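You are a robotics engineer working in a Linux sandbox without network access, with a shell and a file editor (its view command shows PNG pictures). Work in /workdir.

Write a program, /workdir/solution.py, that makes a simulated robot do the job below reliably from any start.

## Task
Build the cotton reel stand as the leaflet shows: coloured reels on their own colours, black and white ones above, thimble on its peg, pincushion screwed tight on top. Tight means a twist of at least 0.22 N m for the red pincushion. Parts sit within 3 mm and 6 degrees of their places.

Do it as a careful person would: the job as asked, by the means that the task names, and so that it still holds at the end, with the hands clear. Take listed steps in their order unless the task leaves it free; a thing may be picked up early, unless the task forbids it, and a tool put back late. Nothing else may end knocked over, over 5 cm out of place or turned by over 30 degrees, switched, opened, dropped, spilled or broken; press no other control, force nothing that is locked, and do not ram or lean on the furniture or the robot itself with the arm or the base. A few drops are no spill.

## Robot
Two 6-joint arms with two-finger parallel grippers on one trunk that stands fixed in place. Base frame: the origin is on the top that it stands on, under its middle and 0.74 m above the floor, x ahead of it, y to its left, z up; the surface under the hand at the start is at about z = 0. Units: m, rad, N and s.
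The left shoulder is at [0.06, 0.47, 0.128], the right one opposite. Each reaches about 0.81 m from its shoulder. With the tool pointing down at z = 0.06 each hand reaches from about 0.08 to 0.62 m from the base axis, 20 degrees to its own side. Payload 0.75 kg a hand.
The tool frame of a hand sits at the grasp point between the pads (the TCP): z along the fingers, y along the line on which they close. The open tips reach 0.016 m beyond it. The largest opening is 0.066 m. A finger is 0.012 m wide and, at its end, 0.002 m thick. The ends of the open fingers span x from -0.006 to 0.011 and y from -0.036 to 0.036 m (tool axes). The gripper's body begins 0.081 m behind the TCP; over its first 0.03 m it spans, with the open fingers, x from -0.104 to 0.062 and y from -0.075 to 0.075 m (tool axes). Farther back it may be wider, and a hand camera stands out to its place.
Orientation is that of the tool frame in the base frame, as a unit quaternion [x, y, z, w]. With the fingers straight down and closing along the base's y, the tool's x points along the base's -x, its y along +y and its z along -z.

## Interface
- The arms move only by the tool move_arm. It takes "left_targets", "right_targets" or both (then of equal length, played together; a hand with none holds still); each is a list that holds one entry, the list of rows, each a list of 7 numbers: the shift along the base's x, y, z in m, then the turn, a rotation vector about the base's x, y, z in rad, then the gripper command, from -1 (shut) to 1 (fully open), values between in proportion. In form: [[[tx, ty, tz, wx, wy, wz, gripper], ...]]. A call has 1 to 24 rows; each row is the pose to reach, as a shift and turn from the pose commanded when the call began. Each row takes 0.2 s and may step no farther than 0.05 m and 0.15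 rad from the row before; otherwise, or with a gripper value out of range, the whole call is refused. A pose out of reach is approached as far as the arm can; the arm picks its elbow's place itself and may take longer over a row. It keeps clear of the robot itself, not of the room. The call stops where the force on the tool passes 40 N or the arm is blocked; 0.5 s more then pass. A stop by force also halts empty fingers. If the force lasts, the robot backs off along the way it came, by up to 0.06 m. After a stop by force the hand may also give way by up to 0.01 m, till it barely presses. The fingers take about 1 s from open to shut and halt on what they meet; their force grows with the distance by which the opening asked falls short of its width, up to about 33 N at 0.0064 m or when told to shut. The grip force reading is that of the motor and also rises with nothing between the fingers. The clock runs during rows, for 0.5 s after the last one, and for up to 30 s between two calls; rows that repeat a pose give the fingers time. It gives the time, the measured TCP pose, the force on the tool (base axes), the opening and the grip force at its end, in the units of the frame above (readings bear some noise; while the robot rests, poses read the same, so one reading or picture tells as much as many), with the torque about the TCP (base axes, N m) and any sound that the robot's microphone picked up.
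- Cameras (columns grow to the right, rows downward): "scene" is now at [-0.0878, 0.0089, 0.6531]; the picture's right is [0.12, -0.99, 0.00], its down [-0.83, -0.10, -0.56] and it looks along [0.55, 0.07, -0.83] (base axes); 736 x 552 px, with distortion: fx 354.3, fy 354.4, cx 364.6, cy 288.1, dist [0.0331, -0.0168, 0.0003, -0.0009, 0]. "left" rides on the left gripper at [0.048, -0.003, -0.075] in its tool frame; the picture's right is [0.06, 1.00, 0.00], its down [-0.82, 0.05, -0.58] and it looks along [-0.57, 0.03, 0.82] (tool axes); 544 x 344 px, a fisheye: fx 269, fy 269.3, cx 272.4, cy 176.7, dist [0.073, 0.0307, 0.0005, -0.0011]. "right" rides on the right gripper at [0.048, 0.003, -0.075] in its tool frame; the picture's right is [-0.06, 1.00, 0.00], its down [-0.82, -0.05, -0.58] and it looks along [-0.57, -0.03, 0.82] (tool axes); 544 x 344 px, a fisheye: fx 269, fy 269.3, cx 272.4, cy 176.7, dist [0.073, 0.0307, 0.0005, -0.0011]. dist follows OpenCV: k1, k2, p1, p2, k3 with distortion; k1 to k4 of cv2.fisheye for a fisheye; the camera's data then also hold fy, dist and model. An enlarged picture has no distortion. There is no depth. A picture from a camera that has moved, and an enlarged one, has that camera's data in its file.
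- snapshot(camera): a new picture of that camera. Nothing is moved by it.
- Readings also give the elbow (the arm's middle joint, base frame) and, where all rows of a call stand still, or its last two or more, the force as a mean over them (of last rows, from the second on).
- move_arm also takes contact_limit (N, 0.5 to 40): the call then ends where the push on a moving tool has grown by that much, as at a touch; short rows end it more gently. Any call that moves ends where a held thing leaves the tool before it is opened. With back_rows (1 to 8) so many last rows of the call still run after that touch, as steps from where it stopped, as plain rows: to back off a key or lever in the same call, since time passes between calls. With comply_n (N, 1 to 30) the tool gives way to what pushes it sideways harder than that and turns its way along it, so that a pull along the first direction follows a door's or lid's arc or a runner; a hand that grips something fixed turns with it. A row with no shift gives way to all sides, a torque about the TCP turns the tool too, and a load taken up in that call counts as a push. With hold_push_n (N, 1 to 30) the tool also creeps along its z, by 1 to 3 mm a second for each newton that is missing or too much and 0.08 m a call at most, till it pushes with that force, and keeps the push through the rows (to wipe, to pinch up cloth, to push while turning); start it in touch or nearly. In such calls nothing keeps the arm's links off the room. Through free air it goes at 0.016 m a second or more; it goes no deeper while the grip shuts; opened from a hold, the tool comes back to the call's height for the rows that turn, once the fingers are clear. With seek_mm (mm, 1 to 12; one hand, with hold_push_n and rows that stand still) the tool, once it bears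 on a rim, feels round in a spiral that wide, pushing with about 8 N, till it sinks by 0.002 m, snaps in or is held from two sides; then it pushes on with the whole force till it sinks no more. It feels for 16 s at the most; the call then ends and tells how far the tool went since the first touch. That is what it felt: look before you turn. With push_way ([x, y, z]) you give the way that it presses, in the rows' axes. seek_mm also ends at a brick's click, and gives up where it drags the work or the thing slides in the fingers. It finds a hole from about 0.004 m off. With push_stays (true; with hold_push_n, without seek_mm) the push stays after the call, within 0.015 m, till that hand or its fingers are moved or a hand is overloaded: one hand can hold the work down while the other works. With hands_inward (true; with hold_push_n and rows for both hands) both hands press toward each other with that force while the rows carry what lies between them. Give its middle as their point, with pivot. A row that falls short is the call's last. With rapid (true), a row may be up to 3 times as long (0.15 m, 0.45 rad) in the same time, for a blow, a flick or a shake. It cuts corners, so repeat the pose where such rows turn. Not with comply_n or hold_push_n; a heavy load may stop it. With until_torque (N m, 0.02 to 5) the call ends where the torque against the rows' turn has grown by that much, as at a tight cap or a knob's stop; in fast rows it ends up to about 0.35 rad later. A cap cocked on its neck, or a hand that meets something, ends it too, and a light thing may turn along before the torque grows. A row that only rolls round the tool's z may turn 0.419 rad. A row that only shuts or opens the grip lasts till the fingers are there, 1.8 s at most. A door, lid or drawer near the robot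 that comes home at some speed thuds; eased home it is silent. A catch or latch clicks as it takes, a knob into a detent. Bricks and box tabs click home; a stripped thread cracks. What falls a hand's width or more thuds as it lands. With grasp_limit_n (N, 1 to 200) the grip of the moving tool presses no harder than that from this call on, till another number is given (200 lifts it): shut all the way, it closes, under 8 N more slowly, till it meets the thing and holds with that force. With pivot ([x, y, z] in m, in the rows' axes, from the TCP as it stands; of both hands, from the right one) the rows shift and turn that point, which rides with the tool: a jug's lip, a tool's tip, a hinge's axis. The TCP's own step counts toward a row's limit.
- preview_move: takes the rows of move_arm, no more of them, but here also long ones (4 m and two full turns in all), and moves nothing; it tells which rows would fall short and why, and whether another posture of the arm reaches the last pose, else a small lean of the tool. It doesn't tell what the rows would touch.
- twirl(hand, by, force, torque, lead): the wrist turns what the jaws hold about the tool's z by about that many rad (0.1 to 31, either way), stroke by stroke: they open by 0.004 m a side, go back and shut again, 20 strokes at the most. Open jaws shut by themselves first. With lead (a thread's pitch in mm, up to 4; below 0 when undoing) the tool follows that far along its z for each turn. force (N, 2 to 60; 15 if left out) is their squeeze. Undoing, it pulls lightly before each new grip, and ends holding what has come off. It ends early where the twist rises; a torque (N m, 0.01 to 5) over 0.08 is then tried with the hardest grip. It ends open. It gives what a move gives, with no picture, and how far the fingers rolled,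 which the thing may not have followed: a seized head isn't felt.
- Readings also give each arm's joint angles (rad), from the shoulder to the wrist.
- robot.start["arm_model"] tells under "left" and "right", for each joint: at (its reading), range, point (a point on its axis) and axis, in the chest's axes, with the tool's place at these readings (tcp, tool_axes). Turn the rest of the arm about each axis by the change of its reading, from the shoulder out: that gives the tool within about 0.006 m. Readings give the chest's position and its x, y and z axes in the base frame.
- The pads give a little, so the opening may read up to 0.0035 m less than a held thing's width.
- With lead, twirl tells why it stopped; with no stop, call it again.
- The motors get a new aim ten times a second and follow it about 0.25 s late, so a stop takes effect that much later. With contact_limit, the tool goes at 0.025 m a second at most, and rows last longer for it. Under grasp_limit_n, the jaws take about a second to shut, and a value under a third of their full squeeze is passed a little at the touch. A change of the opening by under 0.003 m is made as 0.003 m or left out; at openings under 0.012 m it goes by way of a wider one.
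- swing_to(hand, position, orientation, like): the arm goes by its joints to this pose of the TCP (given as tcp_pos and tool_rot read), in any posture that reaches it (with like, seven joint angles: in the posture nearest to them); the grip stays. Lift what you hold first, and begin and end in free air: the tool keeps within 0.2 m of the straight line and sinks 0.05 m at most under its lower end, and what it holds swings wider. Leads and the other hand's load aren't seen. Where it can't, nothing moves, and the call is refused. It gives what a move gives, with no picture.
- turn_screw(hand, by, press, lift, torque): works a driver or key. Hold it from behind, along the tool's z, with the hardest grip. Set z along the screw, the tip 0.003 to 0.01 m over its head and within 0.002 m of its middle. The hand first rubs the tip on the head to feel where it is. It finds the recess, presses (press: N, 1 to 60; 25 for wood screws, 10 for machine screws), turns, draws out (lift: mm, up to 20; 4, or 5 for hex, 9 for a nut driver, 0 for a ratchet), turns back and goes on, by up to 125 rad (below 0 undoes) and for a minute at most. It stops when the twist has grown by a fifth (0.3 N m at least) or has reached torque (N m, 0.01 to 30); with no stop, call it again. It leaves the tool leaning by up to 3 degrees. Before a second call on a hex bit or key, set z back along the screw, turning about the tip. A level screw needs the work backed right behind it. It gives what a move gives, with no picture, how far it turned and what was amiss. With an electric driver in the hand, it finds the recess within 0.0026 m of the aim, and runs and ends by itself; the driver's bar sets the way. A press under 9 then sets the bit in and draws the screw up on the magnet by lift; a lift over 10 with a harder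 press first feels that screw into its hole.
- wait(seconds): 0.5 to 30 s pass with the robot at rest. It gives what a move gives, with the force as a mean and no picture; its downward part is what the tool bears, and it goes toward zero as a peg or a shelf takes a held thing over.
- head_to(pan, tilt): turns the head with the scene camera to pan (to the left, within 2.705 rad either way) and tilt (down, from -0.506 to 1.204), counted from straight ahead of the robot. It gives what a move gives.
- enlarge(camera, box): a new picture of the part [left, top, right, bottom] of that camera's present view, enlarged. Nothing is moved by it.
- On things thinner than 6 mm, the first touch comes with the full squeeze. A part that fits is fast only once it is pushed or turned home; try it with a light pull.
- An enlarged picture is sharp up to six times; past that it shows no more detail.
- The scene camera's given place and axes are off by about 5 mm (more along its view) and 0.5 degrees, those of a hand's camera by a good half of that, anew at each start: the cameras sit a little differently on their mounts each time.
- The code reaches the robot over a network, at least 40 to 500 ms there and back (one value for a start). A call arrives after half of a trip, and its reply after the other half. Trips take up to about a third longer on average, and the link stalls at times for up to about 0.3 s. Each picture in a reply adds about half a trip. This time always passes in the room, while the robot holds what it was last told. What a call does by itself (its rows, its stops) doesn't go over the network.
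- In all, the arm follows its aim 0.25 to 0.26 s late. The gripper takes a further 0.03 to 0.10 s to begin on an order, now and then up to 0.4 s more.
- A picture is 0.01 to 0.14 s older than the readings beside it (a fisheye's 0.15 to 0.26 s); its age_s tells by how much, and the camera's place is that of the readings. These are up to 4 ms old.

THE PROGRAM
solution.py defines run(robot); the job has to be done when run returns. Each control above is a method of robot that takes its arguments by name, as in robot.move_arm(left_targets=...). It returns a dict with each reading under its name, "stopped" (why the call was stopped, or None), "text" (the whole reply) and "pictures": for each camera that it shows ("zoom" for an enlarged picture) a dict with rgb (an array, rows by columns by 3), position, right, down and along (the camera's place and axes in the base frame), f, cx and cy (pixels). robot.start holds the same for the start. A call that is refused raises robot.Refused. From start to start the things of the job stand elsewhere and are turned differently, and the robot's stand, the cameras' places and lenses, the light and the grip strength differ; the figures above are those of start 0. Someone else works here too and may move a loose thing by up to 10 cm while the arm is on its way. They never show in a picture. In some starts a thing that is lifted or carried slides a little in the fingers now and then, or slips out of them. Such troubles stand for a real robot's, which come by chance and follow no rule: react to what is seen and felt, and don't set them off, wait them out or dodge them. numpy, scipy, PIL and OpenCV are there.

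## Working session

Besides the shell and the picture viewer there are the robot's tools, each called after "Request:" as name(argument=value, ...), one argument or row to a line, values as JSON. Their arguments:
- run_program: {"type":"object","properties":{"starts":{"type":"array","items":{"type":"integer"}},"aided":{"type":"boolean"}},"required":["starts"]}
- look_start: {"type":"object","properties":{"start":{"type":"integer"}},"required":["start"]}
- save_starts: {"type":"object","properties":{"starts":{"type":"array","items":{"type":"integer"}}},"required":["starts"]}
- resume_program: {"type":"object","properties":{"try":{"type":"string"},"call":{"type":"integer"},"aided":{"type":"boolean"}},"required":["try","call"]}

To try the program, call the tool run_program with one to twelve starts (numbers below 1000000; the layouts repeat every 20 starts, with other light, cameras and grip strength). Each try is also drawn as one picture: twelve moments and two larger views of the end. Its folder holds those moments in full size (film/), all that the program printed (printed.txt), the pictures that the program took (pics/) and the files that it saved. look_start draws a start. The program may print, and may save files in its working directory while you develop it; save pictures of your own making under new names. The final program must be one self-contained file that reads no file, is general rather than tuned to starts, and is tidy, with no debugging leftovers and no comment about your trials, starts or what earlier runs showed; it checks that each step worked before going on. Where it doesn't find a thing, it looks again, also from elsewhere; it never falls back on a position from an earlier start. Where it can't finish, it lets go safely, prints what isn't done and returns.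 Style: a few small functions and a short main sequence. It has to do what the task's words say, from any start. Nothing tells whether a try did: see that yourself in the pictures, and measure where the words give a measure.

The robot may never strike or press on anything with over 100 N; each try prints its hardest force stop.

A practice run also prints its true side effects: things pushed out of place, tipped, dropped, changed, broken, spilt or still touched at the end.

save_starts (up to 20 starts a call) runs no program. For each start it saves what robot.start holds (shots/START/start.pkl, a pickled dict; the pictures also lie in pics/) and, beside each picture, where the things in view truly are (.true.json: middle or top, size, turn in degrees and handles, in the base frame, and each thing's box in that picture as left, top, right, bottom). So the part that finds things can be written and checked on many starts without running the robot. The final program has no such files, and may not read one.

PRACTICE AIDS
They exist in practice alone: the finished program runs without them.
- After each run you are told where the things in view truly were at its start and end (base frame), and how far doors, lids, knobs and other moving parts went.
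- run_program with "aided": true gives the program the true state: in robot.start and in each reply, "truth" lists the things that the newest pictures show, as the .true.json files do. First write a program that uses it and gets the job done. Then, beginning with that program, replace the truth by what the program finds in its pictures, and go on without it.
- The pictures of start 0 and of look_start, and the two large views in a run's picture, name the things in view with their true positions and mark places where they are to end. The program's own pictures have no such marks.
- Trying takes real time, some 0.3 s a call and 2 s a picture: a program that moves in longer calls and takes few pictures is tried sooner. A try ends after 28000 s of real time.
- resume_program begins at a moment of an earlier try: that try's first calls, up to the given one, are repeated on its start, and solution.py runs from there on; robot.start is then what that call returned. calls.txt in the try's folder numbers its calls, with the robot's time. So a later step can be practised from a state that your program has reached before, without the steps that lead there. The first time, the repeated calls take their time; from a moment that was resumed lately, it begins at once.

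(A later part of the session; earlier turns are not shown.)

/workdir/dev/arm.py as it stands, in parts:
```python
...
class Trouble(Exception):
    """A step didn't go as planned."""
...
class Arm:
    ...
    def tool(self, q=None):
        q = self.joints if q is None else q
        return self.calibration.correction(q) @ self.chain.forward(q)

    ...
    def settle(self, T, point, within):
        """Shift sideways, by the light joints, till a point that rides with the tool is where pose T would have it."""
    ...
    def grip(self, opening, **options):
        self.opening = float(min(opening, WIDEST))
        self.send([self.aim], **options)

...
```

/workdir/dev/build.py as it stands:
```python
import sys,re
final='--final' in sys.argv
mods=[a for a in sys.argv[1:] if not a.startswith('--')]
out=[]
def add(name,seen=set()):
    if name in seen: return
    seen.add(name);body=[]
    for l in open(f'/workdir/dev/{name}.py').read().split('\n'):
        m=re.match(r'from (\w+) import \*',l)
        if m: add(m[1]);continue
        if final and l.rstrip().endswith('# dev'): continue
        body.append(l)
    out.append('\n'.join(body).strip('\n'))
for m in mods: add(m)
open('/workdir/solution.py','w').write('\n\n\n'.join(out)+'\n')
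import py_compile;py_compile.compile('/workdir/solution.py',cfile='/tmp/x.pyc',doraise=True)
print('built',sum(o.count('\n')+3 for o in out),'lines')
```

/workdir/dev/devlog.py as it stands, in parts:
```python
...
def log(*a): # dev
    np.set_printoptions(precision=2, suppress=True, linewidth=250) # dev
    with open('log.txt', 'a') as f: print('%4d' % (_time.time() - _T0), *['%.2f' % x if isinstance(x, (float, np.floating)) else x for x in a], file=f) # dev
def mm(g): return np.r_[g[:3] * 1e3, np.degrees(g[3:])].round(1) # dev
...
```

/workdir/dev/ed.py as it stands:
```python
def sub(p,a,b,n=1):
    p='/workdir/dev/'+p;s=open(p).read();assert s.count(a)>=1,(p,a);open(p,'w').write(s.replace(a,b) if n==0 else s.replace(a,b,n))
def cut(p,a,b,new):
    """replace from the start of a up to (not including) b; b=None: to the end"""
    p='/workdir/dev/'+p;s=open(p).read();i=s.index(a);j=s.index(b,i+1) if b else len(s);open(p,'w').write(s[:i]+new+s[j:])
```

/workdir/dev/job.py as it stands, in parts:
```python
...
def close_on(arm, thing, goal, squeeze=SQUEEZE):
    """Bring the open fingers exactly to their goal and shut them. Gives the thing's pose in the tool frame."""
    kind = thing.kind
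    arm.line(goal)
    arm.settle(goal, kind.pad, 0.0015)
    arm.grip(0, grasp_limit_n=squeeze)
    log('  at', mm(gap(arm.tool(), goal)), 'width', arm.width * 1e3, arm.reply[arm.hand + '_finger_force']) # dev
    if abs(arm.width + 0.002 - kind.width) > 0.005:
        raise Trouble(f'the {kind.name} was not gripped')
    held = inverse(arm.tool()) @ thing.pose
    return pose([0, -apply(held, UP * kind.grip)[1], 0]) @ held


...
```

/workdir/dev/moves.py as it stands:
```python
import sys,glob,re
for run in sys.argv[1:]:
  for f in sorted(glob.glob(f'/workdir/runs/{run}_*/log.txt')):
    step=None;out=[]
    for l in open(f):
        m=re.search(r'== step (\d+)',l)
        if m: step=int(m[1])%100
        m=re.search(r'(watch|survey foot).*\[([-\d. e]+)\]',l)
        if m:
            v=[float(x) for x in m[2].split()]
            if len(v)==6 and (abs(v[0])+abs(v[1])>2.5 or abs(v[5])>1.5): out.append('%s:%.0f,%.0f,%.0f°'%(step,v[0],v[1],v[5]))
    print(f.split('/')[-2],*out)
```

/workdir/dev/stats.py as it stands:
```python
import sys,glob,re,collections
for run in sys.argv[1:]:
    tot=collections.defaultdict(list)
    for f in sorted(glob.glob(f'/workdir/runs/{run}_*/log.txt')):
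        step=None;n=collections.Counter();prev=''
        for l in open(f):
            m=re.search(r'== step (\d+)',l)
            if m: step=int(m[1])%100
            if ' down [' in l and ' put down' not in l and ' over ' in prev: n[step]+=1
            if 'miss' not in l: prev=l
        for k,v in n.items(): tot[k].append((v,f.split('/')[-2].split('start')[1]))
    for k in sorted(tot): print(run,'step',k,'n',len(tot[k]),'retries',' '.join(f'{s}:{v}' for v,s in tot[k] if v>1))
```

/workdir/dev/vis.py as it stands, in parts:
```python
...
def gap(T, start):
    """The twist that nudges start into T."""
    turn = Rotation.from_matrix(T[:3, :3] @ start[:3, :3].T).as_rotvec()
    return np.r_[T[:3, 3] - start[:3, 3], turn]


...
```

```bash
cd /workdir && cat dev/arm.py dev/plan.py
```

```text
from survey import *


# ---------------------------------------------------------------- the arms

WIDEST = 0.066
FINGER_CORNERS = np.array([[0.0105, -0.0005, 0.016], [-0.001, -0.0005, 0.016], [0.0105, 0.003, 0.016],
                           [-0.006, -0.001, -0.055], [0.02, 0.02, -0.034], [0, 0.03, -0.055], [0.022, 0.06, -0.04]])
KEEP_OFF_BASE = np.array([[0, 0.018, -0.065, 0.185], [0, -0.018, -0.065, 0.185], [-0.13, 0, -0.165, 0.135], [0, 0, 0, 0.145]])
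KEEP_OFF_TRUNK = np.array([[-0.013, 0, -0.075, 0.184]])


class Trouble(Exception):
    """A step didn't go as planned."""


class Friction:
    """Kalman filter for how far each joint trails its aim: a bias, and some play against the way it last moved."""

    def __init__(self, chain):
        self.chain = chain
        play = np.array([0.0025, 0.011, 0.005, 0.0015, 0.0025, 0.0015])
        self.state, self.cover = np.r_[np.zeros(6), play], np.diag(np.r_[np.full(6, 0.015), 0.25 * play] ** 2)

    def slopes(self, q, way):
        reach = np.linalg.norm((self.chain.forward(q)[:3, 3] - self.chain.shoulder)[:2])
        return np.c_[np.eye(6), np.diag(way * np.array([1, 0.2 + 1.9 * reach, 1, 1, 1, 1]))]

    def lead(self, q, way):
        return self.slopes(q, way) @ self.state

    def update(self, start, q, way, lead, moved):
        spread = np.linalg.pinv(self.chain.jacobian(q)) * np.repeat([0.0004, 0.002], 3)
        wobble = spread @ spread.T * min(abs(q - start).max() / 0.01, 1)
        self.cover[:6, :6] += wobble + np.eye(6) * (0.0006 + 0.01 * min(abs(q - start).max(), 1)) ** 2
        H, noise = self.slopes(q, way), wobble / 2 + np.diag(np.where(moved, 0.0007, 1) ** 2)
        gain = self.cover @ H.T @ np.linalg.inv(H @ self.cover @ H.T + noise)
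        self.state = self.state + gain @ (lead - H @ self.state)
        self.cover = self.cover - gain @ H @ self.cover


class Arm:
    """Moves an arm in true poses, making up for its calibration and for the friction of its joints."""

    def __init__(self, robot, hand):
        self.robot, self.hand, self.chain = robot, hand, Chain(robot.start, hand)
        self.calibration = Calibration(self.chain)
        self.take(robot.start)
        self.aim, self.opening, self.load, self.parked = self.joints, WIDEST, None, False
        self.friction, self.way, self.shunned, self.adrift = Friction(self.chain), np.zeros(6), [], True
        self.low = np.maximum(self.chain.limits[:, 0] + 0.12, [-2.2, -2, 0.5, -2.2, 0.25, -4])
        self.high = np.minimum(self.chain.limits[:, 1] - 0.1, [2.2, 2, 4, 2.2, 4, 4])

    def take(self, reply):
        coarse = np.array(reply[self.hand + '_joint angles'])[JOINTS]
        miss = reply[self.hand + '_tcp_pos'] - self.chain.forward(coarse)[:3, 3]
        self.joints = coarse + np.linalg.pinv(self.chain.jacobian(coarse)[:3]) @ miss
        self.width, self.reply = reply[self.hand + '_gripper_width'], reply

    def tool(self, q=None):
        q = self.joints if q is None else q
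        return self.calibration.correction(q) @ self.chain.forward(q)

    def held(self):
        return self.tool() @ self.load.pose

    def twist(self):
        """The clockwise torque that the hand exerts about the vertical, as its last joint feels it."""
        along = self.chain.forward(self.joints)[:3, 2]
        return np.dot(self.reply[self.hand + '_torque'], along) / along[2]

    def joints_for(self, T):
        q, ideal = self.posture(T), self.chain.solve(T)
        for _ in range(2):
            q = q + (ideal - self.chain.solve(self.tool(q)) + np.pi) % (2 * np.pi) - np.pi
        return q

    def posture(self, T):
        """A quick estimate of joints_for, good enough for planning."""
        state = self.calibration.state
        return self.chain.solve(pose(T[:3, 3] - state[15:], T[:3, :3])) - state[6:12]

    def leeway(self, q):
        """How much farther the hand is from the arm's base and from the trunk than the robot insists on."""
        T = self.chain.forward(q)
        return min((np.linalg.norm(apply(T, spheres[:, :3]) - middle, axis=1) - spheres[:, 3]).min() for spheres, middle in
                   ((KEEP_OFF_BASE, [*self.chain.shoulder[:2], 0.04]), (KEEP_OFF_TRUNK, [0.006, 0, -0.044])))

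    def allows(self, q):
        in_range = np.all(q > self.low) and np.all(q < self.high)
        return in_range and self.leeway(q) > 0 and all(abs(q - other).max() > 0.15 for other in self.shunned)

    def body(self, q, spheres):
        """The given spheres of the hand and some along the forearm, in the base frame, at a posture."""
        state = self.calibration.state
        T, points, _ = self.chain.links(q + state[6:12])
        middles = np.r_[apply(T, spheres[:, :3]), np.linspace(points[2], points[4], 8)] + state[15:]
        return np.c_[middles, np.r_[spheres[:, 3], np.full(8, 0.04)]]

    def send(self, aims, **options):
        """Play joint aims as rows. Says whether they ran to their end rather than to a stop on torque."""
        for first in range(0, len(aims), 20):
            start, some = self.chain.forward(self.aim), aims[first:first + 20]
            rows = [[*gap(self.chain.forward(q), start).tolist(), 2 * self.opening / WIDEST - 1] for q in some]
            reply = self.robot.move_arm(**{self.hand + '_targets': [rows]}, **options)
            self.take(reply)
            self.aim = some[-1]
            if reply['stopped']:
                self.aim, self.adrift = self.joints, True
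                if 'torque grew' in reply['stopped']:
                    return False
                raise Trouble(f"the {self.hand} arm was stopped: {reply['stopped']}")
            if 'out of reach' in reply['text']:
                self.fall_short(aims[-1])
        return True

    def fall_short(self, q):
        self.shunned.append(q)
        self.aim, self.adrift = self.joints, True
        raise Trouble(f'the {self.hand} arm fell short')

    def pin_aim(self):
        """Rows are shifts from the robot's own aim. That isn't known at first or after a stop, so set it outright."""
        aim = self.joints + self.friction.lead(self.joints, 0)
        T = self.chain.forward(aim)
        with contextlib.suppress(self.robot.Refused):
            self.take(self.robot.swing_to(hand=self.hand, position=T[:3, 3].tolist(), like=np.insert(aim, 2, 0).tolist(),
                                          orientation=Rotation.from_matrix(T[:3, :3]).as_quat().tolist()))
            self.aim, self.adrift = aim, False
        log('  pin', self.adrift, mm(gap(self.chain.forward(self.joints), T))) # dev

    def follow(self, goals, pace=1.0, free=True, **options):
        """Go through joint postures. In free air, learn how far each joint trails its aim."""
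        if free and self.adrift:
            self.pin_aim()
        aims, q, start, way = [self.aim], self.joints, self.joints, self.way
        for goal in goals:
            moves = abs(goal - q) > 0.0007
            way, q = np.where(moves, np.sign(goal - q), way), np.where(moves, goal, q)
            aim = np.where(moves, goal + self.friction.lead(goal, way), aims[-1])
            steps = [gap(self.chain.forward(a + (aim - aims[-1]) / 4), self.chain.forward(a))
                     for a in np.linspace(aims[-1], aim, 4, endpoint=False)]
            size = 4 * (np.linalg.norm(np.reshape(steps, (4, 2, 3)), axis=2) / [0.045, 0.135]).max() / pace
            aims += list(np.linspace(aims[-1], aim, int(size) + 2)[1:])
        self.way = way
        if not self.send(aims[1:] + aims[-1:], **options):
            return False
        if free:
            miss = gap(self.chain.forward(self.joints), self.chain.forward(q))
            if np.linalg.norm(miss[:3]) > 0.008: log('   miss', mm(miss)) # dev
            if np.linalg.norm(miss[:3]) > 0.035 or np.linalg.norm(miss[3:]) > 0.2:
                self.send(aims[::-1])
                self.fall_short(q)
            self.friction.update(start, self.joints, way, self.aim - self.joints, q != start)
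        return True

    def line(self, T, step=0.02, free=True):
        """Go straight to pose T, gently at both ends."""
        start = self.tool()
        twist = gap(T, start)
        length = max(np.linalg.norm(twist[:3]), 0.2 * np.linalg.norm(twist[3:]), 1e-6)
        marks = np.linspace(0.001, length - 0.002, int(length / step) + 2) if length > 0.005 else []
        self.follow([self.joints_for(nudged(start, twist * s / length)) for s in [*marks, length]], free=free)

    def settle(self, T, point, within):
        """Shift sideways, by the light joints, till a point that rides with the tool is where pose T would have it."""
        for _ in range(4):
            now = apply(self.tool(), point)
            miss = (apply(T, point) - now)[:2]
            if np.linalg.norm(miss) < within:
                break
            share = np.array([0.4, 0, 0, 1, 1, 0])
            self.follow([self.joints + share * (np.linalg.pinv(self.chain.jacobian(self.joints, now)[:2] * share, 0.1) @ miss)])

    def grip(self, opening, **options):
        self.opening = float(min(opening, WIDEST))
        self.send([self.aim], **options)

    def look(self):
        """A calibrated picture from the hand's camera, with the fingers masked."""
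        view = View(self.robot.snapshot(camera=self.hand)['pictures'][self.hand])
        view.joints = self.joints
        view.eye = self.calibration.eye(view)
        for side in (-1, 1):
            corners = apply(self.tool(), (FINGER_CORNERS + [0, self.width / 2, 0]) * [1, side, 1])
            view.covers.append(cv2.convexHull(view.pixels(corners).astype(np.float32))[:, 0])
        return view


def pointing(position, yaw, pitch):
    """A tool pose with the fingers down, leaning by pitch so that they point toward yaw."""
    return pose(position, turned(UP * yaw) @ turned([0, np.pi - pitch, 0]))
from arm import *


# ---------------------------------------------------------------- planning

ROOM_TO_GRIP, ROOM_TO_LET_GO = 0.016, 0.008
LINE_OF_SIGHT = np.array([[0.03, 0, -0.022], [0.03, 0, -0.04], [0.039, 0, -0.056]])


def hand_spheres(opening, load=None):
    """The hand, and a thing that it holds, as rows of x, y, z and radius in the tool frame."""
    rows = [[0.048, 0, -0.078, 0.02], [-0.05, 0, -0.11, 0.026], [-0.08, 0, -0.11, 0.026]]
    rows += [[0, 0, z, 0.042] for z in (-0.14, -0.17, -0.2)]
    rows += [[x, y, -0.102, 0.024] for x in (-0.012, 0.012) for y in np.linspace(-0.057, 0.057, 7)]
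    for z in (0.013, 0.007, 0, -0.008, -0.018, -0.03, -0.045, -0.062):
        r, back, front = (np.interp(-z, [-0.016, 0.034, 0.055], sizes)
                          for sizes in ([0.0015, 0.01, 0.015], [-0.001, -0.005, -0.01], [0.0105, 0.02, 0.022]))
        rows += [[x, side * (opening / 2 + r), z, r] for x in (back + r, front - r) for side in (-1, 1)]
    if load:
        r, height = load.kind.radius, load.kind.height
        rings = [(r, height)] + [(inner, 0) for inner in np.arange(r, 0, -0.011)]
        rims = [[r * np.cos(a), r * np.sin(a), z] for r, z in rings for a in np.arange(0, 2 * np.pi, 0.009 / r)]
        rows += [[*point, 0] for point in apply(load.pose, rims)]
    return np.array(rows)


def spheres_of(arm):
    return hand_spheres(arm.width if arm.load else arm.opening, arm.load)


def clearance(spheres, posts):
    """How far the spheres stay from the posts and the table."""
    aside = np.hypot(spheres[:, :1] - posts[:, 0], spheres[:, 1:2] - posts[:, 1]) - posts[:, 2]
    above = spheres[:, 2:3] - posts[:, 3]
    away = np.where((aside > 0) & (above > 0), np.hypot(aside, above), np.maximum(aside, above))
    return min((away.min(axis=1) - spheres[:, 3]).min(), 4 * (spheres[:, 2] - spheres[:, 3]).min())


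def holding(kind, pitch):
    """The pose of a part in the tool frame when it is gripped at this pitch."""
    return pose(kind.pad) @ inverse(pointing(UP * kind.grip, 0, pitch))


def backed_off(T, distance=0.075):
    return nudged(T, np.r_[distance * unit(UP - T[:3, 2]), 0, 0, 0])


def best_turn(arm, kind, place, held, posts, rise=None):
    """The merit and pose of the best of the part's equal turns at a place; rise is given for putting it down."""
    spheres = hand_spheres(kind.width + (ROOM_TO_LET_GO if rise else ROOM_TO_GRIP))
    best, back = (-np.inf, None), inverse(held)
    for part in place @ kind.turns:
        T = part @ back
        if T[2, 2] > -0.55 or abs(T[2, 1]) > 0.27:
            continue
        postures = [arm.posture(there) for there in (T, raised(T, rise) if rise else backed_off(T))]
        if all(map(arm.allows, postures)) and abs(postures[1] - postures[0]).max() < 1.2:
            room = min(clearance(arm.body(q, spheres), posts) for q in postures)
            q = postures[0]
            merit = min(room, 0.007) + 0.1 * min(room, 0.025) - 0.0015 * abs(q[3]) - 0.001 * abs(q[5]) - 0.01 * abs(T[2, 1])
            merit -= 0.006 * max(0.9 - postures[1][2], 0)
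            merit += 0.3 * min(clearance(np.c_[apply(T, LINE_OF_SIGHT), [0.008] * 3], posts), 0)
            if room > (0.002 if rise else 0.001) and merit > best[0]:
                best = merit, part
    return best


def grips(arms, kind, place, posts, pitches, rise=None):
    """The merits of all arms and pitches with which a part can be taken from, or put on, a place."""
    options = {(arm, pitch): best_turn(arm, kind, place, holding(kind, np.radians(pitch)), posts, rise)[0]
               for arm in arms for pitch in pitches}
    return {key: merit - 0.0001 * abs(key[1] - pitches[0]) for key, merit in options.items() if merit > -np.inf}


def lifted(arm, q, height, reach):
    """A posture with the tool at least that high and the wrist at most that far from the shoulder."""
    T = arm.tool(q)
    T[2, 3] = max(T[2, 3], height)
    wrist = apply(T, [0, 0, -arm.chain.lengths[2]]) - arm.chain.shoulder
    out, limit = np.hypot(*wrist[:2]), np.sqrt(max(reach ** 2 - wrist[2] ** 2, 0.02))
    T[:2, 3] += wrist[:2] * (np.clip(out, 0.14, limit) / out - 1)
    return np.clip(arm.posture(T), arm.low, arm.high)


def route(arm, goal, posts, margin=0.02):
    """Postures that lead to the goal posture clear of everything, as low as that allows."""
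    spheres, start = spheres_of(arm), arm.joints

    def room_at(q):
        return min(clearance(arm.body(q, spheres), posts), arm.leeway(q) + 0.01)

    ends = [(arm.chain.forward(q)[:3, 3], room_at(q) - 0.002) for q in (start, goal)]

    def spare(way, least):
        """The share of the wanted clearance that a way keeps, which is less near tight ends."""
        share = 1
        for a, b in zip([start, *way], [*way, goal]):
            for q in np.linspace(a, b, int(abs(b - a).max() / 0.04) + 2)[1:]:
                at = arm.chain.forward(q)[:3, 3]
                wanted = min(margin, *(room + 0.2 * np.linalg.norm(at - end) for end, room in ends))
                share = min(share, 1 + (room_at(q) - wanted) / max(wanted, 0.004))
                if share <= least:
                    return share
        return share

    plain = [np.array([lifted(arm, q, height, limit) for q, limit in ((start, 0.585), ((start + goal) / 2, reach), (goal, 0.585))])
             for height in (0, 0.13, 0.17, 0.21, 0.25, 0.29, 0.33) for reach in (0.585, 0.45, 0.35)]
    best, share, chance = None, -np.inf, np.random.default_rng(0)
    for turn in range(400):
        way = plain[turn] if turn < len(plain) else np.clip(best + chance.normal(0, 0.2, (3, 6)) * (chance.random((3, 6)) < 0.3), arm.low, arm.high)
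        found = spare(way, share)
        if found > share:
            best, share = way, found
        if share > 0.9:
            break
    if turn >= len(plain): log(' route', turn, share) # dev
    if share < 0.3:
        raise Trouble(f'there is no clear way for the {arm.hand} arm')
    return [*best, 0.9 * goal + 0.1 * best[-1], goal]


def legs(arm, way):
    """The way with a halt shortly before its end, so that the arm's sag is known where room gets tight."""
    end = arm.chain.forward(way[-1])[:3, 3]
    for i in reversed(range(len(way))):
        for q in np.linspace(way[i], way[i - 1] if i else arm.joints, 20):
            if np.linalg.norm(arm.chain.forward(q)[:3, 3] - end) > 0.09:
                return [way[:i] + [q], way[i:]]
    return [way]
```

```bash
cd /workdir/dev && python3 - <<'E'
from ed import *
sub('job.py',"""    arm.settle(goal, kind.pad, 0.0015)
    arm.grip(0, grasp_limit_n=squeeze)
""","""    arm.settle(goal, kind.pad, 0.0015)
    if np.linalg.norm(gap(arm.tool(), goal)[:3]) > 0.009:
        log('  off', mm(gap(arm.tool(), goal))) # dev
        raise Trouble(f'the fingers did not get round the {kind.name}')
    arm.grip(0, grasp_limit_n=squeeze)
""")
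E
cd /workdir && cat runs/022_*/log.txt | grep '^ *at\|  at ' | head -3 | cut -c1-200; cat runs/022_*/log.txt | grep '  at ' | python3 -c "
import sys,re,numpy as np
v=[np.linalg.norm([float(x) for x in re.findall(r'-?\d+\.?\d*',l.split('at')[1])[:3]]) for l in sys.stdin]
print(len(v),np.percentile(v,[50,90,99,100]))"; python3 dev/build.py job
```

```text
 313   at [-1.2 -0.6  0.7 -0.1  0.  -0.2] width 17.90 22.40
 357   at [-0.7 -0.8 -2.4  0.1  0.1 -0.3] width 25.50 22.90
 417   at [-0.8  0.3 -2.  -0.  -0.1  0.3] width 30.40 22.90
289 [ 1.50665192  3.54888077  9.83980709 11.64173527]
built 1709 lines
```

```bash
cd /workdir && grep -n '  at ' runs/022_*/log.txt | python3 -c "
import sys,re,numpy as np
for l in sys.stdin:
    v=np.linalg.norm([float(x) for x in re.findall(r'-?\d+\.?\d*',l.split('  at ')[1])[:3]])
    if v>5: print(l.strip()[:150])"
```

```text
runs/022_start21/log.txt:314:1348   at [-1.2  0.3 -9.8 -1.8 -0.2  0.7] width 46.00 21.90
runs/022_start23/log.txt:313:1532   at [ 0.  -0.4 -5.3  0.2  0.4  0.2] width 45.80 22.90
runs/022_start23/log.txt:333:1813   at [-0.1 -0.3 -5.6  0.2  0.3  0.2] width 45.80 22.10
runs/022_start23/log.txt:341:1954   at [-0.8 -0.9 -5.2  0.2 -0.1 -0. ] width 45.50 21.40
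runs/022_start27/log.txt:228:1103   at [ 0.2  1.5 -4.9  0.3 -0.2  0.2] width 25.40 27.20
runs/022_start27/log.txt:343:1695   at [ 0.2 -0.8 -9.8  1.3  1.3  0.4] width 45.50 26.70
runs/022_start27/log.txt:348:1794   at [  0.3  -1.  -10.2   0.8   0.6  -0.3] width 46.90 26.90
runs/022_start27/log.txt:352:1889   at [ 0.3  0.6 -9.6  1.1  1.1  0.6] width 46.50 26.70
runs/022_start27/log.txt:356:1996   at [-0.3 -1.9 -7.9  0.9  0.4 -0.3] width 46.90 27.20
runs/022_start28/log.txt:321:1457   at [-1.6 -0.8 -6.8 -1.4  0.9  0.3] width 46.80 22.10
runs/022_start30/log.txt:347:1950   at [-0.5 -0.3 -5.2 -0.9  0.9  0.5] width 45.90 25.10
runs/022_start32/log.txt:314:1321   at [-0.3  0.6 -6.3 -0.5  0.3  0.1] width 46.80 22.10
runs/022_start32/log.txt:318:1392   at [-3.1 -0.2 -4.7 -0.6  0.3  0.4] width 45.60 21.70
runs/022_start32/log.txt:330:1626   at [-0.3  0.2 -5.6 -0.2  0.   0.1] width 47.00 22.00
runs/022_start37/log.txt:299:1494   at [  0.4   0.9 -11.6  -1.1   0.8   0.1] width 45.60 22.20
```

```bash
cd /workdir/dev && python3 - <<'E'
from ed import *
sub('job.py',"if np.linalg.norm(gap(arm.tool(), goal)[:3]) > 0.009:","if gap(arm.tool(), goal)[2] > 0.009:")
E
cd /workdir && python3 dev/build.py job
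```

```text
built 1709 lines
```

Request:
run_program(
  starts=[59,40,45,46,51,53,54,55,58,47],
)

```text
start 59: the program ran to its end; ended at 1180 s after 549 calls; force stops 0; side effects: none; picture: runs/030_start59/film.png
truly, at the start (base frame, m): reel stand foot middle [0.259, 0.074, 0.087], turned -88.0 degrees; red cotton reel middle [0.049, 0.138, 0.021], turned 72.0 degrees; orange cotton reel middle [0.092, -0.023, 0.021], turned -34.0 degrees; yellow cotton reel middle [0.415, 0.22, 0.021], turned -161.0 degrees; green cotton reel middle [0.414, 0.114, 0.021], turned -96.0 degrees; teal cotton reel middle [0.415, -0.227, 0.021], turned 175.0 degrees; blue cotton reel middle [0.424, -0.03, 0.021], turned -74.0 degrees; purple cotton reel middle [0.232, 0.327, 0.021], turned 156.0 degrees; pink cotton reel middle [0.251, 0.423, 0.021], turned -89.0 degrees; white cotton reel middle [0.368, -0.2, 0.021], turned 90.0 degrees; black cotton reel middle [0.078, 0.227, 0.021], turned 116.0 degrees; white cotton reel middle [0.203, 0.255, 0.021], turned 94.0 degrees; black cotton reel middle [0.311, 0.291, 0.021], turned -42.0 degrees; silver thimble middle [0.15, 0.25, 0.012], turned 87.0 degrees; long turned pillar middle [0.397, -0.33, 0.034], turned 159.0 degrees; round tier middle [0.007, -0.162, 0.02], turned 82.0 degrees
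truly, at the end (base frame, m): reel stand foot middle [0.258, 0.075, 0.087], turned -88.0 degrees; red cotton reel middle [0.204, 0.074, 0.043], turned 90.0 degrees; orange cotton reel middle [0.227, 0.021, 0.043], turned 178.0 degrees; yellow cotton reel middle [0.279, 0.001, 0.043], turned -115.0 degrees; green cotton reel middle [0.332, 0.026, 0.043], turned 161.0 degrees; teal cotton reel middle [0.351, 0.077, 0.043], turned -166.0 degrees; blue cotton reel middle [0.328, 0.13, 0.043], turned -72.0 degrees; purple cotton reel middle [0.275, 0.151, 0.043], turned 144.0 degrees; pink cotton reel middle [0.224, 0.128, 0.043], turned -146.0 degrees; white cotton reel middle [0.253, 0.051, 0.121], turned 105.0 degrees; black cotton reel middle [0.306, 0.051, 0.121], turned 27.0 degrees; white cotton reel middle [0.304, 0.104, 0.121], turned 49.0 degrees; black cotton reel middle [0.25, 0.103, 0.121], turned -69.0 degrees; silver thimble middle [0.158, 0.072, 0.034], turned 92.0 degrees; round tier middle [0.278, 0.076, 0.11], turned 91.0 degrees; short turned pillar middle [0.278, 0.076, 0.134], turned 155.0 degrees
The stand is built and the pincushion is tight.

start 40: the program ran to its end; ended at 1101 s after 616 calls; force stops 0; side effects: none; picture: runs/030_start40/film.png
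truly, at the start (base frame, m): reel stand foot middle [0.391, 0.033, 0.087], turned -102.0 degrees; red cotton reel middle [0.508, 0.268, 0.021], turned 13.0 degrees; orange cotton reel middle [0.145, -0.08, 0.021], turned -51.0 degrees; yellow cotton reel middle [0.291, 0.26, 0.021], turned -156.0 degrees; green cotton reel middle [0.289, 0.413, 0.021], turned -131.0 degrees; teal cotton reel middle [0.358, -0.214, 0.021], turned -87.0 degrees; blue cotton reel middle [0.463, 0.389, 0.021], turned 77.0 degrees; purple cotton reel middle [0.366, 0.406, 0.021], turned -116.0 degrees; pink cotton reel middle [0.202, 0.334, 0.021], turned -28.0 degrees; white cotton reel middle [0.407, -0.233, 0.021], turned -88.0 degrees; black cotton reel middle [0.371, 0.342, 0.021], turned -131.0 degrees; white cotton reel middle [0.149, 0.254, 0.021], turned -8.0 degrees; black cotton reel middle [0.626, 0.316, 0.021], turned 108.0 degrees; silver thimble middle [0.457, 0.258, 0.012], turned 74.0 degrees; long turned pillar middle [0.466, -0.192, 0.034], turned -172.0 degrees; round tier middle [0.159, -0.286, 0.02], turned -8.0 degrees
truly, at the end (base frame, m): reel stand foot middle [0.391, 0.033, 0.087], turned -102.0 degrees; red cotton reel middle [0.337, 0.044, 0.043], turned -6.0 degrees; orange cotton reel middle [0.347, -0.012, 0.043], turned -79.0 degrees; yellow cotton reel middle [0.394, -0.044, 0.043], turned -121.0 degrees; green cotton reel middle [0.45, -0.034, 0.043], turned 155.0 degrees; teal cotton reel middle [0.483, 0.014, 0.043], turned -55.0 degrees; blue cotton reel middle [0.471, 0.07, 0.043], turned 21.0 degrees; purple cotton reel middle [0.424, 0.102, 0.043], turned -148.0 degrees; pink cotton reel middle [0.369, 0.092, 0.043], turned 6.0 degrees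; white cotton reel middle [0.379, 0.009, 0.121], turned -69.0 degrees; black cotton reel middle [0.43, -0.002, 0.121], turned -167.0 degrees; white cotton reel middle [0.441, 0.05, 0.121], turned -51.0 degrees; black cotton reel middle [0.389, 0.059, 0.121], turned 105.0 degrees; silver thimble middle [0.293, 0.054, 0.034], turned 48.0 degrees; long turned pillar middle [0.41, 0.029, 0.056], turned -155.0 degrees; round tier middle [0.41, 0.029, 0.11], turned 79.0 degrees
The stand is built and the pincushion is tight.

start 45: the program ran to its end; ended at 1007 s after 624 calls; force stops 0; side effects: none; picture: runs/030_start45/film.png
truly, at the start (base frame, m): reel stand foot middle [0.356, 0.05, 0.087], turned -90.0 degrees; red cotton reel middle [0.511, 0.086, 0.021], turned 16.0 degrees; orange cotton reel middle [0.142, -0.124, 0.021], turned 170.0 degrees; yellow cotton reel middle [0.293, 0.428, 0.021], turned -39.0 degrees; green cotton reel middle [0.387, 0.195, 0.021], turned 128.0 degrees; teal cotton reel middle [0.41, -0.125, 0.021], turned 54.0 degrees; blue cotton reel middle [0.576, 0.395, 0.021], turned 144.0 degrees; purple cotton reel middle [0.442, 0.365, 0.021], turned 87.0 degrees; pink cotton reel middle [0.284, 0.223, 0.021], turned -69.0 degrees; white cotton reel middle [0.374, -0.35, 0.021], turned -176.0 degrees; black cotton reel middle [0.368, 0.292, 0.021], turned 132.0 degrees; white cotton reel middle [0.48, 0.224, 0.021], turned -113.0 degrees; black cotton reel middle [0.217, 0.351, 0.021], turned -68.0 degrees; silver thimble middle [0.504, 0.279, 0.012], turned -66.0 degrees; long turned pillar middle [0.094, 0.025, 0.034], turned 25.0 degrees; round tier middle [0.25, -0.251, 0.02], turned 168.0 degrees
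truly, at the end (base frame, m): reel stand foot middle [0.354, 0.05, 0.087], turned -91.0 degrees; red cotton reel middle [0.299, 0.052, 0.043], turned -1.0 degrees; orange cotton reel middle [0.32, 0.0, 0.043], turned 164.0 degrees; yellow cotton reel middle [0.372, -0.025, 0.043], turned -99.0 degrees; green cotton reel middle [0.425, -0.003, 0.043], turned 60.0 degrees; teal cotton reel middle [0.448, 0.049, 0.043], turned 11.0 degrees; blue cotton reel middle [0.426, 0.101, 0.043], turned 97.0 degrees; purple cotton reel middle [0.374, 0.124, 0.043], turned 61.0 degrees; pink cotton reel middle [0.322, 0.103, 0.043], turned -86.0 degrees; white cotton reel middle [0.346, 0.026, 0.121], turned -132.0 degrees; black cotton reel middle [0.397, 0.022, 0.121], turned 112.0 degrees; white cotton reel middle [0.402, 0.074, 0.121], turned 152.0 degrees; black cotton reel middle [0.349, 0.078, 0.121], turned -98.0 degrees; silver thimble middle [0.253, 0.052, 0.034], turned -98.0 degrees; long turned pillar middle [0.373, 0.05, 0.056], turned -66.0 degrees; round tier middle [0.373, 0.05, 0.11], turned 176.0 degrees
Setback: the left arm was stopped: stopped in row 6 (left hand): the held thing left the tool; the commanded pose is now the measured one.
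The stand is built and the pincushion is tight.

start 46: the program ran to its end; ended at 987 s after 576 calls; force stops 0; side effects: none; picture: runs/030_start46/film.png
truly, at the start (base frame, m): reel stand foot middle [0.333, -0.024, 0.087], turned -82.0 degrees; red cotton reel middle [0.471, 0.383, 0.021], turned 108.0 degrees; orange cotton reel middle [0.1, 0.033, 0.021], turned 42.0 degrees; yellow cotton reel middle [0.062, 0.324, 0.021], turned -141.0 degrees; green cotton reel middle [0.319, 0.163, 0.021], turned 145.0 degrees; teal cotton reel middle [0.284, -0.223, 0.021], turned 22.0 degrees; blue cotton reel middle [0.115, 0.094, 0.021], turned -151.0 degrees; purple cotton reel middle [0.22, 0.268, 0.021], turned 22.0 degrees; pink cotton reel middle [0.152, 0.208, 0.021], turned -121.0 degrees; white cotton reel middle [0.365, -0.455, 0.021], turned 134.0 degrees; black cotton reel middle [0.468, 0.24, 0.021], turned 104.0 degrees; white cotton reel middle [0.282, 0.253, 0.021], turned -90.0 degrees; black cotton reel middle [0.366, 0.316, 0.021], turned -109.0 degrees; silver thimble middle [0.281, 0.307, 0.012], turned -18.0 degrees; long turned pillar middle [0.11, -0.117, 0.034], turned 166.0 degrees; round tier middle [0.093, -0.283, 0.02], turned -103.0 degrees
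truly, at the end (base frame, m): reel stand foot middle [0.333, -0.026, 0.087], turned -83.0 degrees; red cotton reel middle [0.279, -0.032, 0.043], turned 54.0 degrees; orange cotton reel middle [0.306, -0.083, 0.043], turned -57.0 degrees; yellow cotton reel middle [0.361, -0.098, 0.043], turned -179.0 degrees; green cotton reel middle [0.41, -0.071, 0.043], turned 135.0 degrees; teal cotton reel middle [0.426, -0.015, 0.043], turned 88.0 degrees; blue cotton reel middle [0.397, 0.035, 0.043], turned -128.0 degrees; purple cotton reel middle [0.343, 0.05, 0.043], turned 15.0 degrees; pink cotton reel middle [0.295, 0.021, 0.043], turned -97.0 degrees; white cotton reel middle [0.332, -0.055, 0.121], turned -172.0 degrees; black cotton reel middle [0.383, -0.044, 0.121], turned 98.0 degrees; white cotton reel middle [0.373, 0.006, 0.121], turned -143.0 degrees; black cotton reel middle [0.322, -0.003, 0.121], turned -127.0 degrees; silver thimble middle [0.233, -0.039, 0.034], turned -54.0 degrees; long turned pillar middle [0.352, -0.025, 0.056], turned -161.0 degrees; round tier middle [0.352, -0.024, 0.11], turned -79.0 degrees
The stand is built and the pincushion is tight.

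start 51: the program ran to its end; ended at 1310 s after 637 calls; force stops 0; side effects: none; picture: runs/030_start51/film.png
truly, at the start (base frame, m): reel stand foot middle [0.296, -0.093, 0.087], turned -98.0 degrees; red cotton reel middle [0.306, 0.066, 0.021], turned 163.0 degrees; orange cotton reel middle [0.221, -0.359, 0.021], turned 99.0 degrees; yellow cotton reel middle [0.446, 0.101, 0.021], turned -120.0 degrees; green cotton reel middle [0.156, 0.129, 0.021], turned 177.0 degrees; teal cotton reel middle [0.389, -0.447, 0.021], turned 82.0 degrees; blue cotton reel middle [0.422, 0.166, 0.021], turned 22.0 degrees; purple cotton reel middle [0.476, -0.028, 0.021], turned 49.0 degrees; pink cotton reel middle [0.116, 0.214, 0.021], turned -64.0 degrees; white cotton reel middle [0.104, -0.08, 0.021], turned -76.0 degrees; black cotton reel middle [0.195, 0.06, 0.021], turned 12.0 degrees; white cotton reel middle [0.491, 0.161, 0.021], turned -126.0 degrees; black cotton reel middle [0.269, 0.188, 0.021], turned 31.0 degrees; silver thimble middle [0.46, -0.202, 0.012], turned 88.0 degrees; long turned pillar middle [0.457, -0.417, 0.034], turned 149.0 degrees; round tier middle [0.262, -0.485, 0.02], turned 87.0 degrees
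truly, at the end (base frame, m): reel stand foot middle [0.296, -0.093, 0.087], turned -98.0 degrees; red cotton reel middle [0.242, -0.086, 0.043], turned 154.0 degrees; orange cotton reel middle [0.256, -0.141, 0.043], turned 138.0 degrees; yellow cotton reel middle [0.306, -0.168, 0.043], turned -129.0 degrees; green cotton reel middle [0.36, -0.155, 0.043], turned 139.0 degrees; teal cotton reel middle [0.388, -0.107, 0.043], turned 168.0 degrees; blue cotton reel middle [0.375, -0.052, 0.043], turned -19.0 degrees; purple cotton reel middle [0.327, -0.023, 0.043], turned 42.0 degrees; pink cotton reel middle [0.272, -0.035, 0.043], turned -62.0 degrees; white cotton reel middle [0.346, -0.073, 0.121], turned 20.0 degrees; black cotton reel middle [0.337, -0.126, 0.121], turned 29.0 degrees; white cotton reel middle [0.285, -0.117, 0.121], turned 179.0 degrees; black cotton reel middle [0.294, -0.065, 0.121], turned 3.0 degrees; silver thimble middle [0.197, -0.079, 0.034], turned 124.0 degrees; long turned pillar middle [0.316, -0.095, 0.056], turned -171.0 degrees; round tier middle [0.315, -0.095, 0.11], turned 171.0 degrees
Setback: the washer is held askew.
Setback: the left arm was stopped: stopped in row 6 (left hand): the held thing left the tool; the commanded pose is now the measured one.
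The stand is built and the pincushion is tight.

start 53: the program ran to its end; ended at 1341 s after 709 calls; force stops 0; side effects: none; picture: runs/030_start53/film.png
truly, at the start (base frame, m): reel stand foot middle [0.218, -0.122, 0.087], turned 93.0 degrees; red cotton reel middle [0.25, 0.317, 0.021], turned 88.0 degrees; orange cotton reel middle [0.25, -0.305, 0.021], turned 14.0 degrees; yellow cotton reel middle [0.453, 0.177, 0.021], turned -140.0 degrees; green cotton reel middle [0.326, 0.19, 0.021], turned 141.0 degrees; teal cotton reel middle [0.143, -0.283, 0.021], turned -67.0 degrees; blue cotton reel middle [0.109, 0.187, 0.021], turned -46.0 degrees; purple cotton reel middle [0.213, 0.179, 0.021], turned 178.0 degrees; pink cotton reel middle [0.402, 0.003, 0.021], turned -163.0 degrees; white cotton reel middle [0.417, -0.276, 0.021], turned -146.0 degrees; black cotton reel middle [0.355, 0.276, 0.021], turned 83.0 degrees; white cotton reel middle [0.465, 0.1, 0.021], turned 5.0 degrees; black cotton reel middle [0.163, 0.101, 0.021], turned -111.0 degrees; silver thimble middle [0.511, 0.19, 0.012], turned -38.0 degrees; long turned pillar middle [0.511, -0.41, 0.034], turned 119.0 degrees; round tier middle [0.32, -0.443, 0.02], turned -134.0 degrees
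truly, at the end (base frame, m): reel stand foot middle [0.216, -0.122, 0.087], turned 94.0 degrees; red cotton reel middle [0.27, -0.119, 0.043], turned 49.0 degrees; orange cotton reel middle [0.246, -0.069, 0.043], turned 119.0 degrees; yellow cotton reel middle [0.192, -0.051, 0.043], turned -179.0 degrees; green cotton reel middle [0.14, -0.075, 0.043], turned 109.0 degrees; teal cotton reel middle [0.122, -0.13, 0.043], turned -64.0 degrees; blue cotton reel middle [0.148, -0.179, 0.043], turned -63.0 degrees; purple cotton reel middle [0.201, -0.198, 0.043], turned 169.0 degrees; pink cotton reel middle [0.252, -0.173, 0.043], turned -155.0 degrees; white cotton reel middle [0.173, -0.152, 0.121], turned -115.0 degrees; black cotton reel middle [0.225, -0.149, 0.121], turned 120.0 degrees; white cotton reel middle [0.221, -0.097, 0.121], turned -50.0 degrees; black cotton reel middle [0.168, -0.1, 0.121], turned -105.0 degrees; silver thimble middle [0.316, -0.114, 0.034], turned -87.0 degrees; long turned pillar middle [0.197, -0.123, 0.056], turned 172.0 degrees; round tier middle [0.197, -0.124, 0.11], turned -87.0 degrees
Setback: the pincushion did not stay.
The stand is built and the pincushion is tight.

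start 54: the program ran to its end; ended at 916 s after 552 calls; force stops 0; side effects: none; picture: runs/030_start54/film.png
truly, at the start (base frame, m): reel stand foot middle [0.306, -0.1, 0.087], turned -90.0 degrees; red cotton reel middle [0.205, 0.053, 0.021], turned -65.0 degrees; orange cotton reel middle [0.131, -0.035, 0.021], turned -90.0 degrees; yellow cotton reel middle [0.221, 0.254, 0.021], turned -113.0 degrees; green cotton reel middle [0.435, 0.053, 0.021], turned 52.0 degrees; teal cotton reel middle [0.35, -0.261, 0.021], turned 106.0 degrees; blue cotton reel middle [0.339, 0.073, 0.021], turned -41.0 degrees; purple cotton reel middle [0.469, -0.005, 0.021], turned 12.0 degrees; pink cotton reel middle [0.432, 0.292, 0.021], turned 169.0 degrees; white cotton reel middle [0.471, -0.114, 0.021], turned 51.0 degrees; black cotton reel middle [0.247, 0.189, 0.021], turned -152.0 degrees; white cotton reel middle [0.545, 0.175, 0.021], turned 86.0 degrees; black cotton reel middle [0.255, 0.12, 0.021], turned -123.0 degrees; silver thimble middle [0.409, 0.149, 0.012], turned -90.0 degrees; long turned pillar middle [0.454, -0.317, 0.034], turned 34.0 degrees; round tier middle [0.325, -0.377, 0.02], turned -169.0 degrees
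truly, at the end (base frame, m): reel stand foot middle [0.306, -0.1, 0.087], turned -90.0 degrees; red cotton reel middle [0.25, -0.101, 0.043], turned -81.0 degrees; orange cotton reel middle [0.272, -0.152, 0.043], turned -106.0 degrees; yellow cotton reel middle [0.324, -0.175, 0.043], turned -172.0 degrees; green cotton reel middle [0.376, -0.153, 0.043], turned 41.0 degrees; teal cotton reel middle [0.399, -0.101, 0.043], turned 177.0 degrees; blue cotton reel middle [0.378, -0.047, 0.043], turned -40.0 degrees; purple cotton reel middle [0.325, -0.026, 0.043], turned -2.0 degrees; pink cotton reel middle [0.273, -0.047, 0.043], turned 138.0 degrees; white cotton reel middle [0.298, -0.125, 0.121], turned 78.0 degrees; black cotton reel middle [0.299, -0.072, 0.121], turned -152.0 degrees; white cotton reel middle [0.352, -0.074, 0.121], turned 9.0 degrees; black cotton reel middle [0.35, -0.127, 0.121], turned -80.0 degrees; silver thimble middle [0.205, -0.1, 0.034], turned -120.0 degrees; long turned pillar middle [0.325, -0.1, 0.056], turned 78.0 degrees; round tier middle [0.325, -0.1, 0.11], turned -92.0 degrees
The stand is built and the pincushion is tight.

start 55: the program ran to its end; ended at 954 s after 581 calls; force stops 0; side effects: none; picture: runs/030_start55/film.png
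truly, at the start (base frame, m): reel stand foot middle [0.308, -0.126, 0.087], turned -84.0 degrees; red cotton reel middle [0.366, 0.154, 0.021], turned 125.0 degrees; orange cotton reel middle [0.385, -0.278, 0.021], turned -179.0 degrees; yellow cotton reel middle [0.426, 0.062, 0.021], turned -80.0 degrees; green cotton reel middle [0.424, 0.261, 0.021], turned 70.0 degrees; teal cotton reel middle [0.25, -0.513, 0.021], turned -16.0 degrees; blue cotton reel middle [0.475, -0.187, 0.021], turned -59.0 degrees; purple cotton reel middle [0.515, 0.234, 0.021], turned -165.0 degrees; pink cotton reel middle [0.307, 0.115, 0.021], turned -28.0 degrees; white cotton reel middle [0.555, -0.355, 0.021], turned -99.0 degrees; black cotton reel middle [0.091, -0.028, 0.021], turned 28.0 degrees; white cotton reel middle [0.168, 0.123, 0.021], turned -139.0 degrees; black cotton reel middle [0.145, 0.18, 0.021], turned -89.0 degrees; silver thimble middle [0.471, -0.068, 0.012], turned -52.0 degrees; long turned pillar middle [0.353, -0.393, 0.034], turned 30.0 degrees; round tier middle [0.217, -0.357, 0.02], turned 1.0 degrees
truly, at the end (base frame, m): reel stand foot middle [0.308, -0.128, 0.087], turned -85.0 degrees; red cotton reel middle [0.255, -0.133, 0.043], turned 102.0 degrees; orange cotton reel middle [0.281, -0.183, 0.043], turned -167.0 degrees; yellow cotton reel middle [0.334, -0.2, 0.043], turned -92.0 degrees; green cotton reel middle [0.384, -0.174, 0.043], turned 51.0 degrees; teal cotton reel middle [0.401, -0.12, 0.043], turned 35.0 degrees; blue cotton reel middle [0.374, -0.069, 0.043], turned -143.0 degrees; purple cotton reel middle [0.32, -0.052, 0.043], turned 171.0 degrees; pink cotton reel middle [0.27, -0.079, 0.043], turned -33.0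 degrees; white cotton reel middle [0.305, -0.155, 0.121], turned -56.0 degrees; black cotton reel middle [0.357, -0.148, 0.121], turned -9.0 degrees; white cotton reel middle [0.35, -0.097, 0.121], turned 45.0 degrees; black cotton reel middle [0.298, -0.102, 0.121], turned 158.0 degrees; silver thimble middle [0.208, -0.137, 0.034], turned -35.0 degrees; long turned pillar middle [0.328, -0.126, 0.056], turned 63.0 degrees; round tier middle [0.328, -0.126, 0.11], turned 97.0 degrees
Setback: the purple reel is not where it was.
The stand is built and the pincushion is tight.

start 58: the program ran to its end; ended at 1218 s after 727 calls; force stops 0; side effects: none; picture: runs/030_start58/film.png
truly, at the start (base frame, m): reel stand foot middle [0.363, -0.066, 0.087], turned 91.0 degrees; red cotton reel middle [0.311, 0.131, 0.021], turned 93.0 degrees; orange cotton reel middle [0.199, -0.124, 0.021], turned 173.0 degrees; yellow cotton reel middle [0.292, 0.076, 0.021], turned -54.0 degrees; green cotton reel middle [0.437, 0.093, 0.021], turned 34.0 degrees; teal cotton reel middle [0.222, -0.245, 0.021], turned -162.0 degrees; blue cotton reel middle [0.259, 0.163, 0.021], turned 23.0 degrees; purple cotton reel middle [0.507, 0.138, 0.021], turned -153.0 degrees; pink cotton reel middle [0.572, 0.226, 0.021], turned -104.0 degrees; white cotton reel middle [0.49, -0.384, 0.021], turned 159.0 degrees; black cotton reel middle [0.116, -0.005, 0.021], turned 177.0 degrees; white cotton reel middle [0.534, 0.035, 0.021], turned -72.0 degrees; black cotton reel middle [0.177, 0.132, 0.021], turned 118.0 degrees; silver thimble middle [0.25, 0.372, 0.012], turned 154.0 degrees; long turned pillar middle [0.092, -0.255, 0.034], turned -128.0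 degrees; round tier middle [0.353, -0.275, 0.02], turned -21.0 degrees
truly, at the end (base frame, m): reel stand foot middle [0.361, -0.068, 0.087], turned 91.0 degrees; red cotton reel middle [0.415, -0.068, 0.043], turned 108.0 degrees; orange cotton reel middle [0.393, -0.015, 0.043], turned -170.0 degrees; yellow cotton reel middle [0.341, 0.006, 0.043], turned -38.0 degrees; green cotton reel middle [0.288, -0.016, 0.043], turned 17.0 degrees; teal cotton reel middle [0.268, -0.07, 0.043], turned -160.0 degrees; blue cotton reel middle [0.289, -0.122, 0.043], turned 25.0 degrees; purple cotton reel middle [0.342, -0.143, 0.043], turned 164.0 degrees; pink cotton reel middle [0.394, -0.119, 0.043], turned -159.0 degrees; white cotton reel middle [0.316, -0.096, 0.121], turned -155.0 degrees; black cotton reel middle [0.369, -0.094, 0.121], turned -154.0 degrees; white cotton reel middle [0.368, -0.041, 0.121], turned -130.0 degrees; black cotton reel middle [0.314, -0.042, 0.121], turned 123.0 degrees; silver thimble middle [0.462, -0.067, 0.034], turned -84.0 degrees; long turned pillar middle [0.343, -0.068, 0.056], turned -150.0 degrees; round tier middle [0.342, -0.068, 0.11], turned 2.0 degrees
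Setback: the black reel was not gripped.
Setback: the washer does not go on.
Setback: the right arm was stopped: stopped in row 6 (right hand): the held thing left the tool; the commanded pose is now the measured one.
The stand is built and the pincushion is tight.

start 47: the program ran to its end; ended at 1291 s after 645 calls; force stops 0; side effects: none; picture: runs/030_start47/film.png
truly, at the start (base frame, m): reel stand foot middle [0.273, 0.05, 0.087], turned -92.0 degrees; red cotton reel middle [0.221, 0.248, 0.021], turned -158.0 degrees; orange cotton reel middle [0.482, -0.337, 0.021], turned -90.0 degrees; yellow cotton reel middle [0.348, 0.316, 0.021], turned 137.0 degrees; green cotton reel middle [0.068, 0.136, 0.021], turned -49.0 degrees; teal cotton reel middle [0.466, -0.027, 0.021], turned 98.0 degrees; blue cotton reel middle [0.199, 0.434, 0.021], turned 49.0 degrees; purple cotton reel middle [0.45, 0.182, 0.021], turned -2.0 degrees; pink cotton reel middle [0.409, 0.338, 0.021], turned 17.0 degrees; white cotton reel middle [0.29, -0.156, 0.021], turned 69.0 degrees; black cotton reel middle [0.268, 0.44, 0.021], turned 115.0 degrees; white cotton reel middle [0.289, 0.256, 0.021], turned -96.0 degrees; black cotton reel middle [0.069, 0.203, 0.021], turned -162.0 degrees; silver thimble middle [0.48, 0.349, 0.012], turned 100.0 degrees; long turned pillar middle [0.361, -0.274, 0.034], turned -102.0 degrees; round tier middle [0.242, -0.362, 0.02], turned 112.0 degrees
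truly, at the end (base frame, m): reel stand foot middle [0.273, 0.051, 0.087], turned -91.0 degrees; red cotton reel middle [0.219, 0.053, 0.043], turned -175.0 degrees; orange cotton reel middle [0.238, -0.001, 0.043], turned -49.0 degrees; yellow cotton reel middle [0.29, -0.023, 0.043], turned -178.0 degrees; green cotton reel middle [0.343, -0.004, 0.043], turned -85.0 degrees; teal cotton reel middle [0.367, 0.048, 0.043], turned 157.0 degrees; blue cotton reel middle [0.346, 0.102, 0.043], turned -12.0 degrees; purple cotton reel middle [0.295, 0.124, 0.043], turned -24.0 degrees; pink cotton reel middle [0.241, 0.105, 0.043], turned -29.0 degrees; white cotton reel middle [0.266, 0.026, 0.121], turned 66.0 degrees; black cotton reel middle [0.267, 0.078, 0.121], turned 68.0 degrees; white cotton reel middle [0.32, 0.076, 0.121], turned -158.0 degrees; black cotton reel middle [0.318, 0.023, 0.121], turned -148.0 degrees; silver thimble middle [0.173, 0.053, 0.034], turned 36.0 degrees; round tier middle [0.293, 0.051, 0.11], turned 178.0 degrees; short turned pillar middle [0.293, 0.051, 0.134], turned 166.0 degrees
Setback: the orange reel is not where it was.
Setback: the washer is held askew.
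The stand is built and the pincushion is tight.
```

```bash
cd /workdir; python3 dev/stats.py 030 2>&1 | cut -c1-200 | head -30; python3 dev/moves.py 030 2>&1 | cut -c1-200 | head -30; grep -n 'TROUBLE' runs/030_*/log.txt | cut -c1-220; ls runs/030_start53/film | head -30
```

```text
030 step 0 n 10 retries 
030 step 1 n 10 retries 
030 step 2 n 10 retries 
030 step 3 n 10 retries 
030 step 4 n 10 retries 
030 step 5 n 10 retries 
030 step 6 n 10 retries 
030 step 7 n 10 retries 
030 step 8 n 10 retries 
030 step 9 n 10 retries 
030 step 10 n 10 retries 
030 step 11 n 10 retries 
030 step 12 n 10 retries 
030 step 13 n 10 retries 
030 step 14 n 10 retries 45:2
030 step 15 n 10 retries 
030 step 16 n 10 retries 47:2 51:4 58:8
030 step 17 n 10 retries 53:5 58:2
030_start40
030_start45
030_start46 19:0,-3,-1°
030_start47
030_start51
030_start53
030_start54
030_start55
030_start58 19:-2,-2,-0°
030_start59
runs/030_start45/log.txt:260: 938 TROUBLE Trouble('the left arm was stopped: stopped in row 6 (left hand): the held thing left the tool; the commanded pose is now the measured one') call 464
runs/030_start47/log.txt:160: 579 TROUBLE Trouble('the orange reel is not where it was') call 289
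runs/030_start47/log.txt:275:1086 TROUBLE Trouble('the washer is held askew') call 483
runs/030_start51/log.txt:270:1120 TROUBLE Trouble('the washer is held askew') call 470
runs/030_start51/log.txt:277:1167 TROUBLE Trouble('the left arm was stopped: stopped in row 6 (left hand): the held thing left the tool; the commanded pose is now the measured one') call 485
runs/030_start53/log.txt:288:1149 TROUBLE Trouble('the pincushion did not stay') call 487
runs/030_start55/log.txt:117: 400 TROUBLE Trouble('the purple reel is not where it was') call 208
runs/030_start58/log.txt:211: 765 TROUBLE Trouble('the black reel was not gripped') call 378
runs/030_start58/log.txt:312:1186 TROUBLE Trouble('the washer does not go on') call 542
runs/030_start58/log.txt:327:1240 TROUBLE Trouble('the right arm was stopped: stopped in row 6 (right hand): the held thing left the tool; the commanded pose is now the measured one') call 575
00_0s.png
01_45s.png
02_96s.png
03_136s.png
04_220s.png
05_306s.png
06_480s.png
07_662s.png
08_815s.png
09_970s.png
10_1194s.png
11_1341s.png
```

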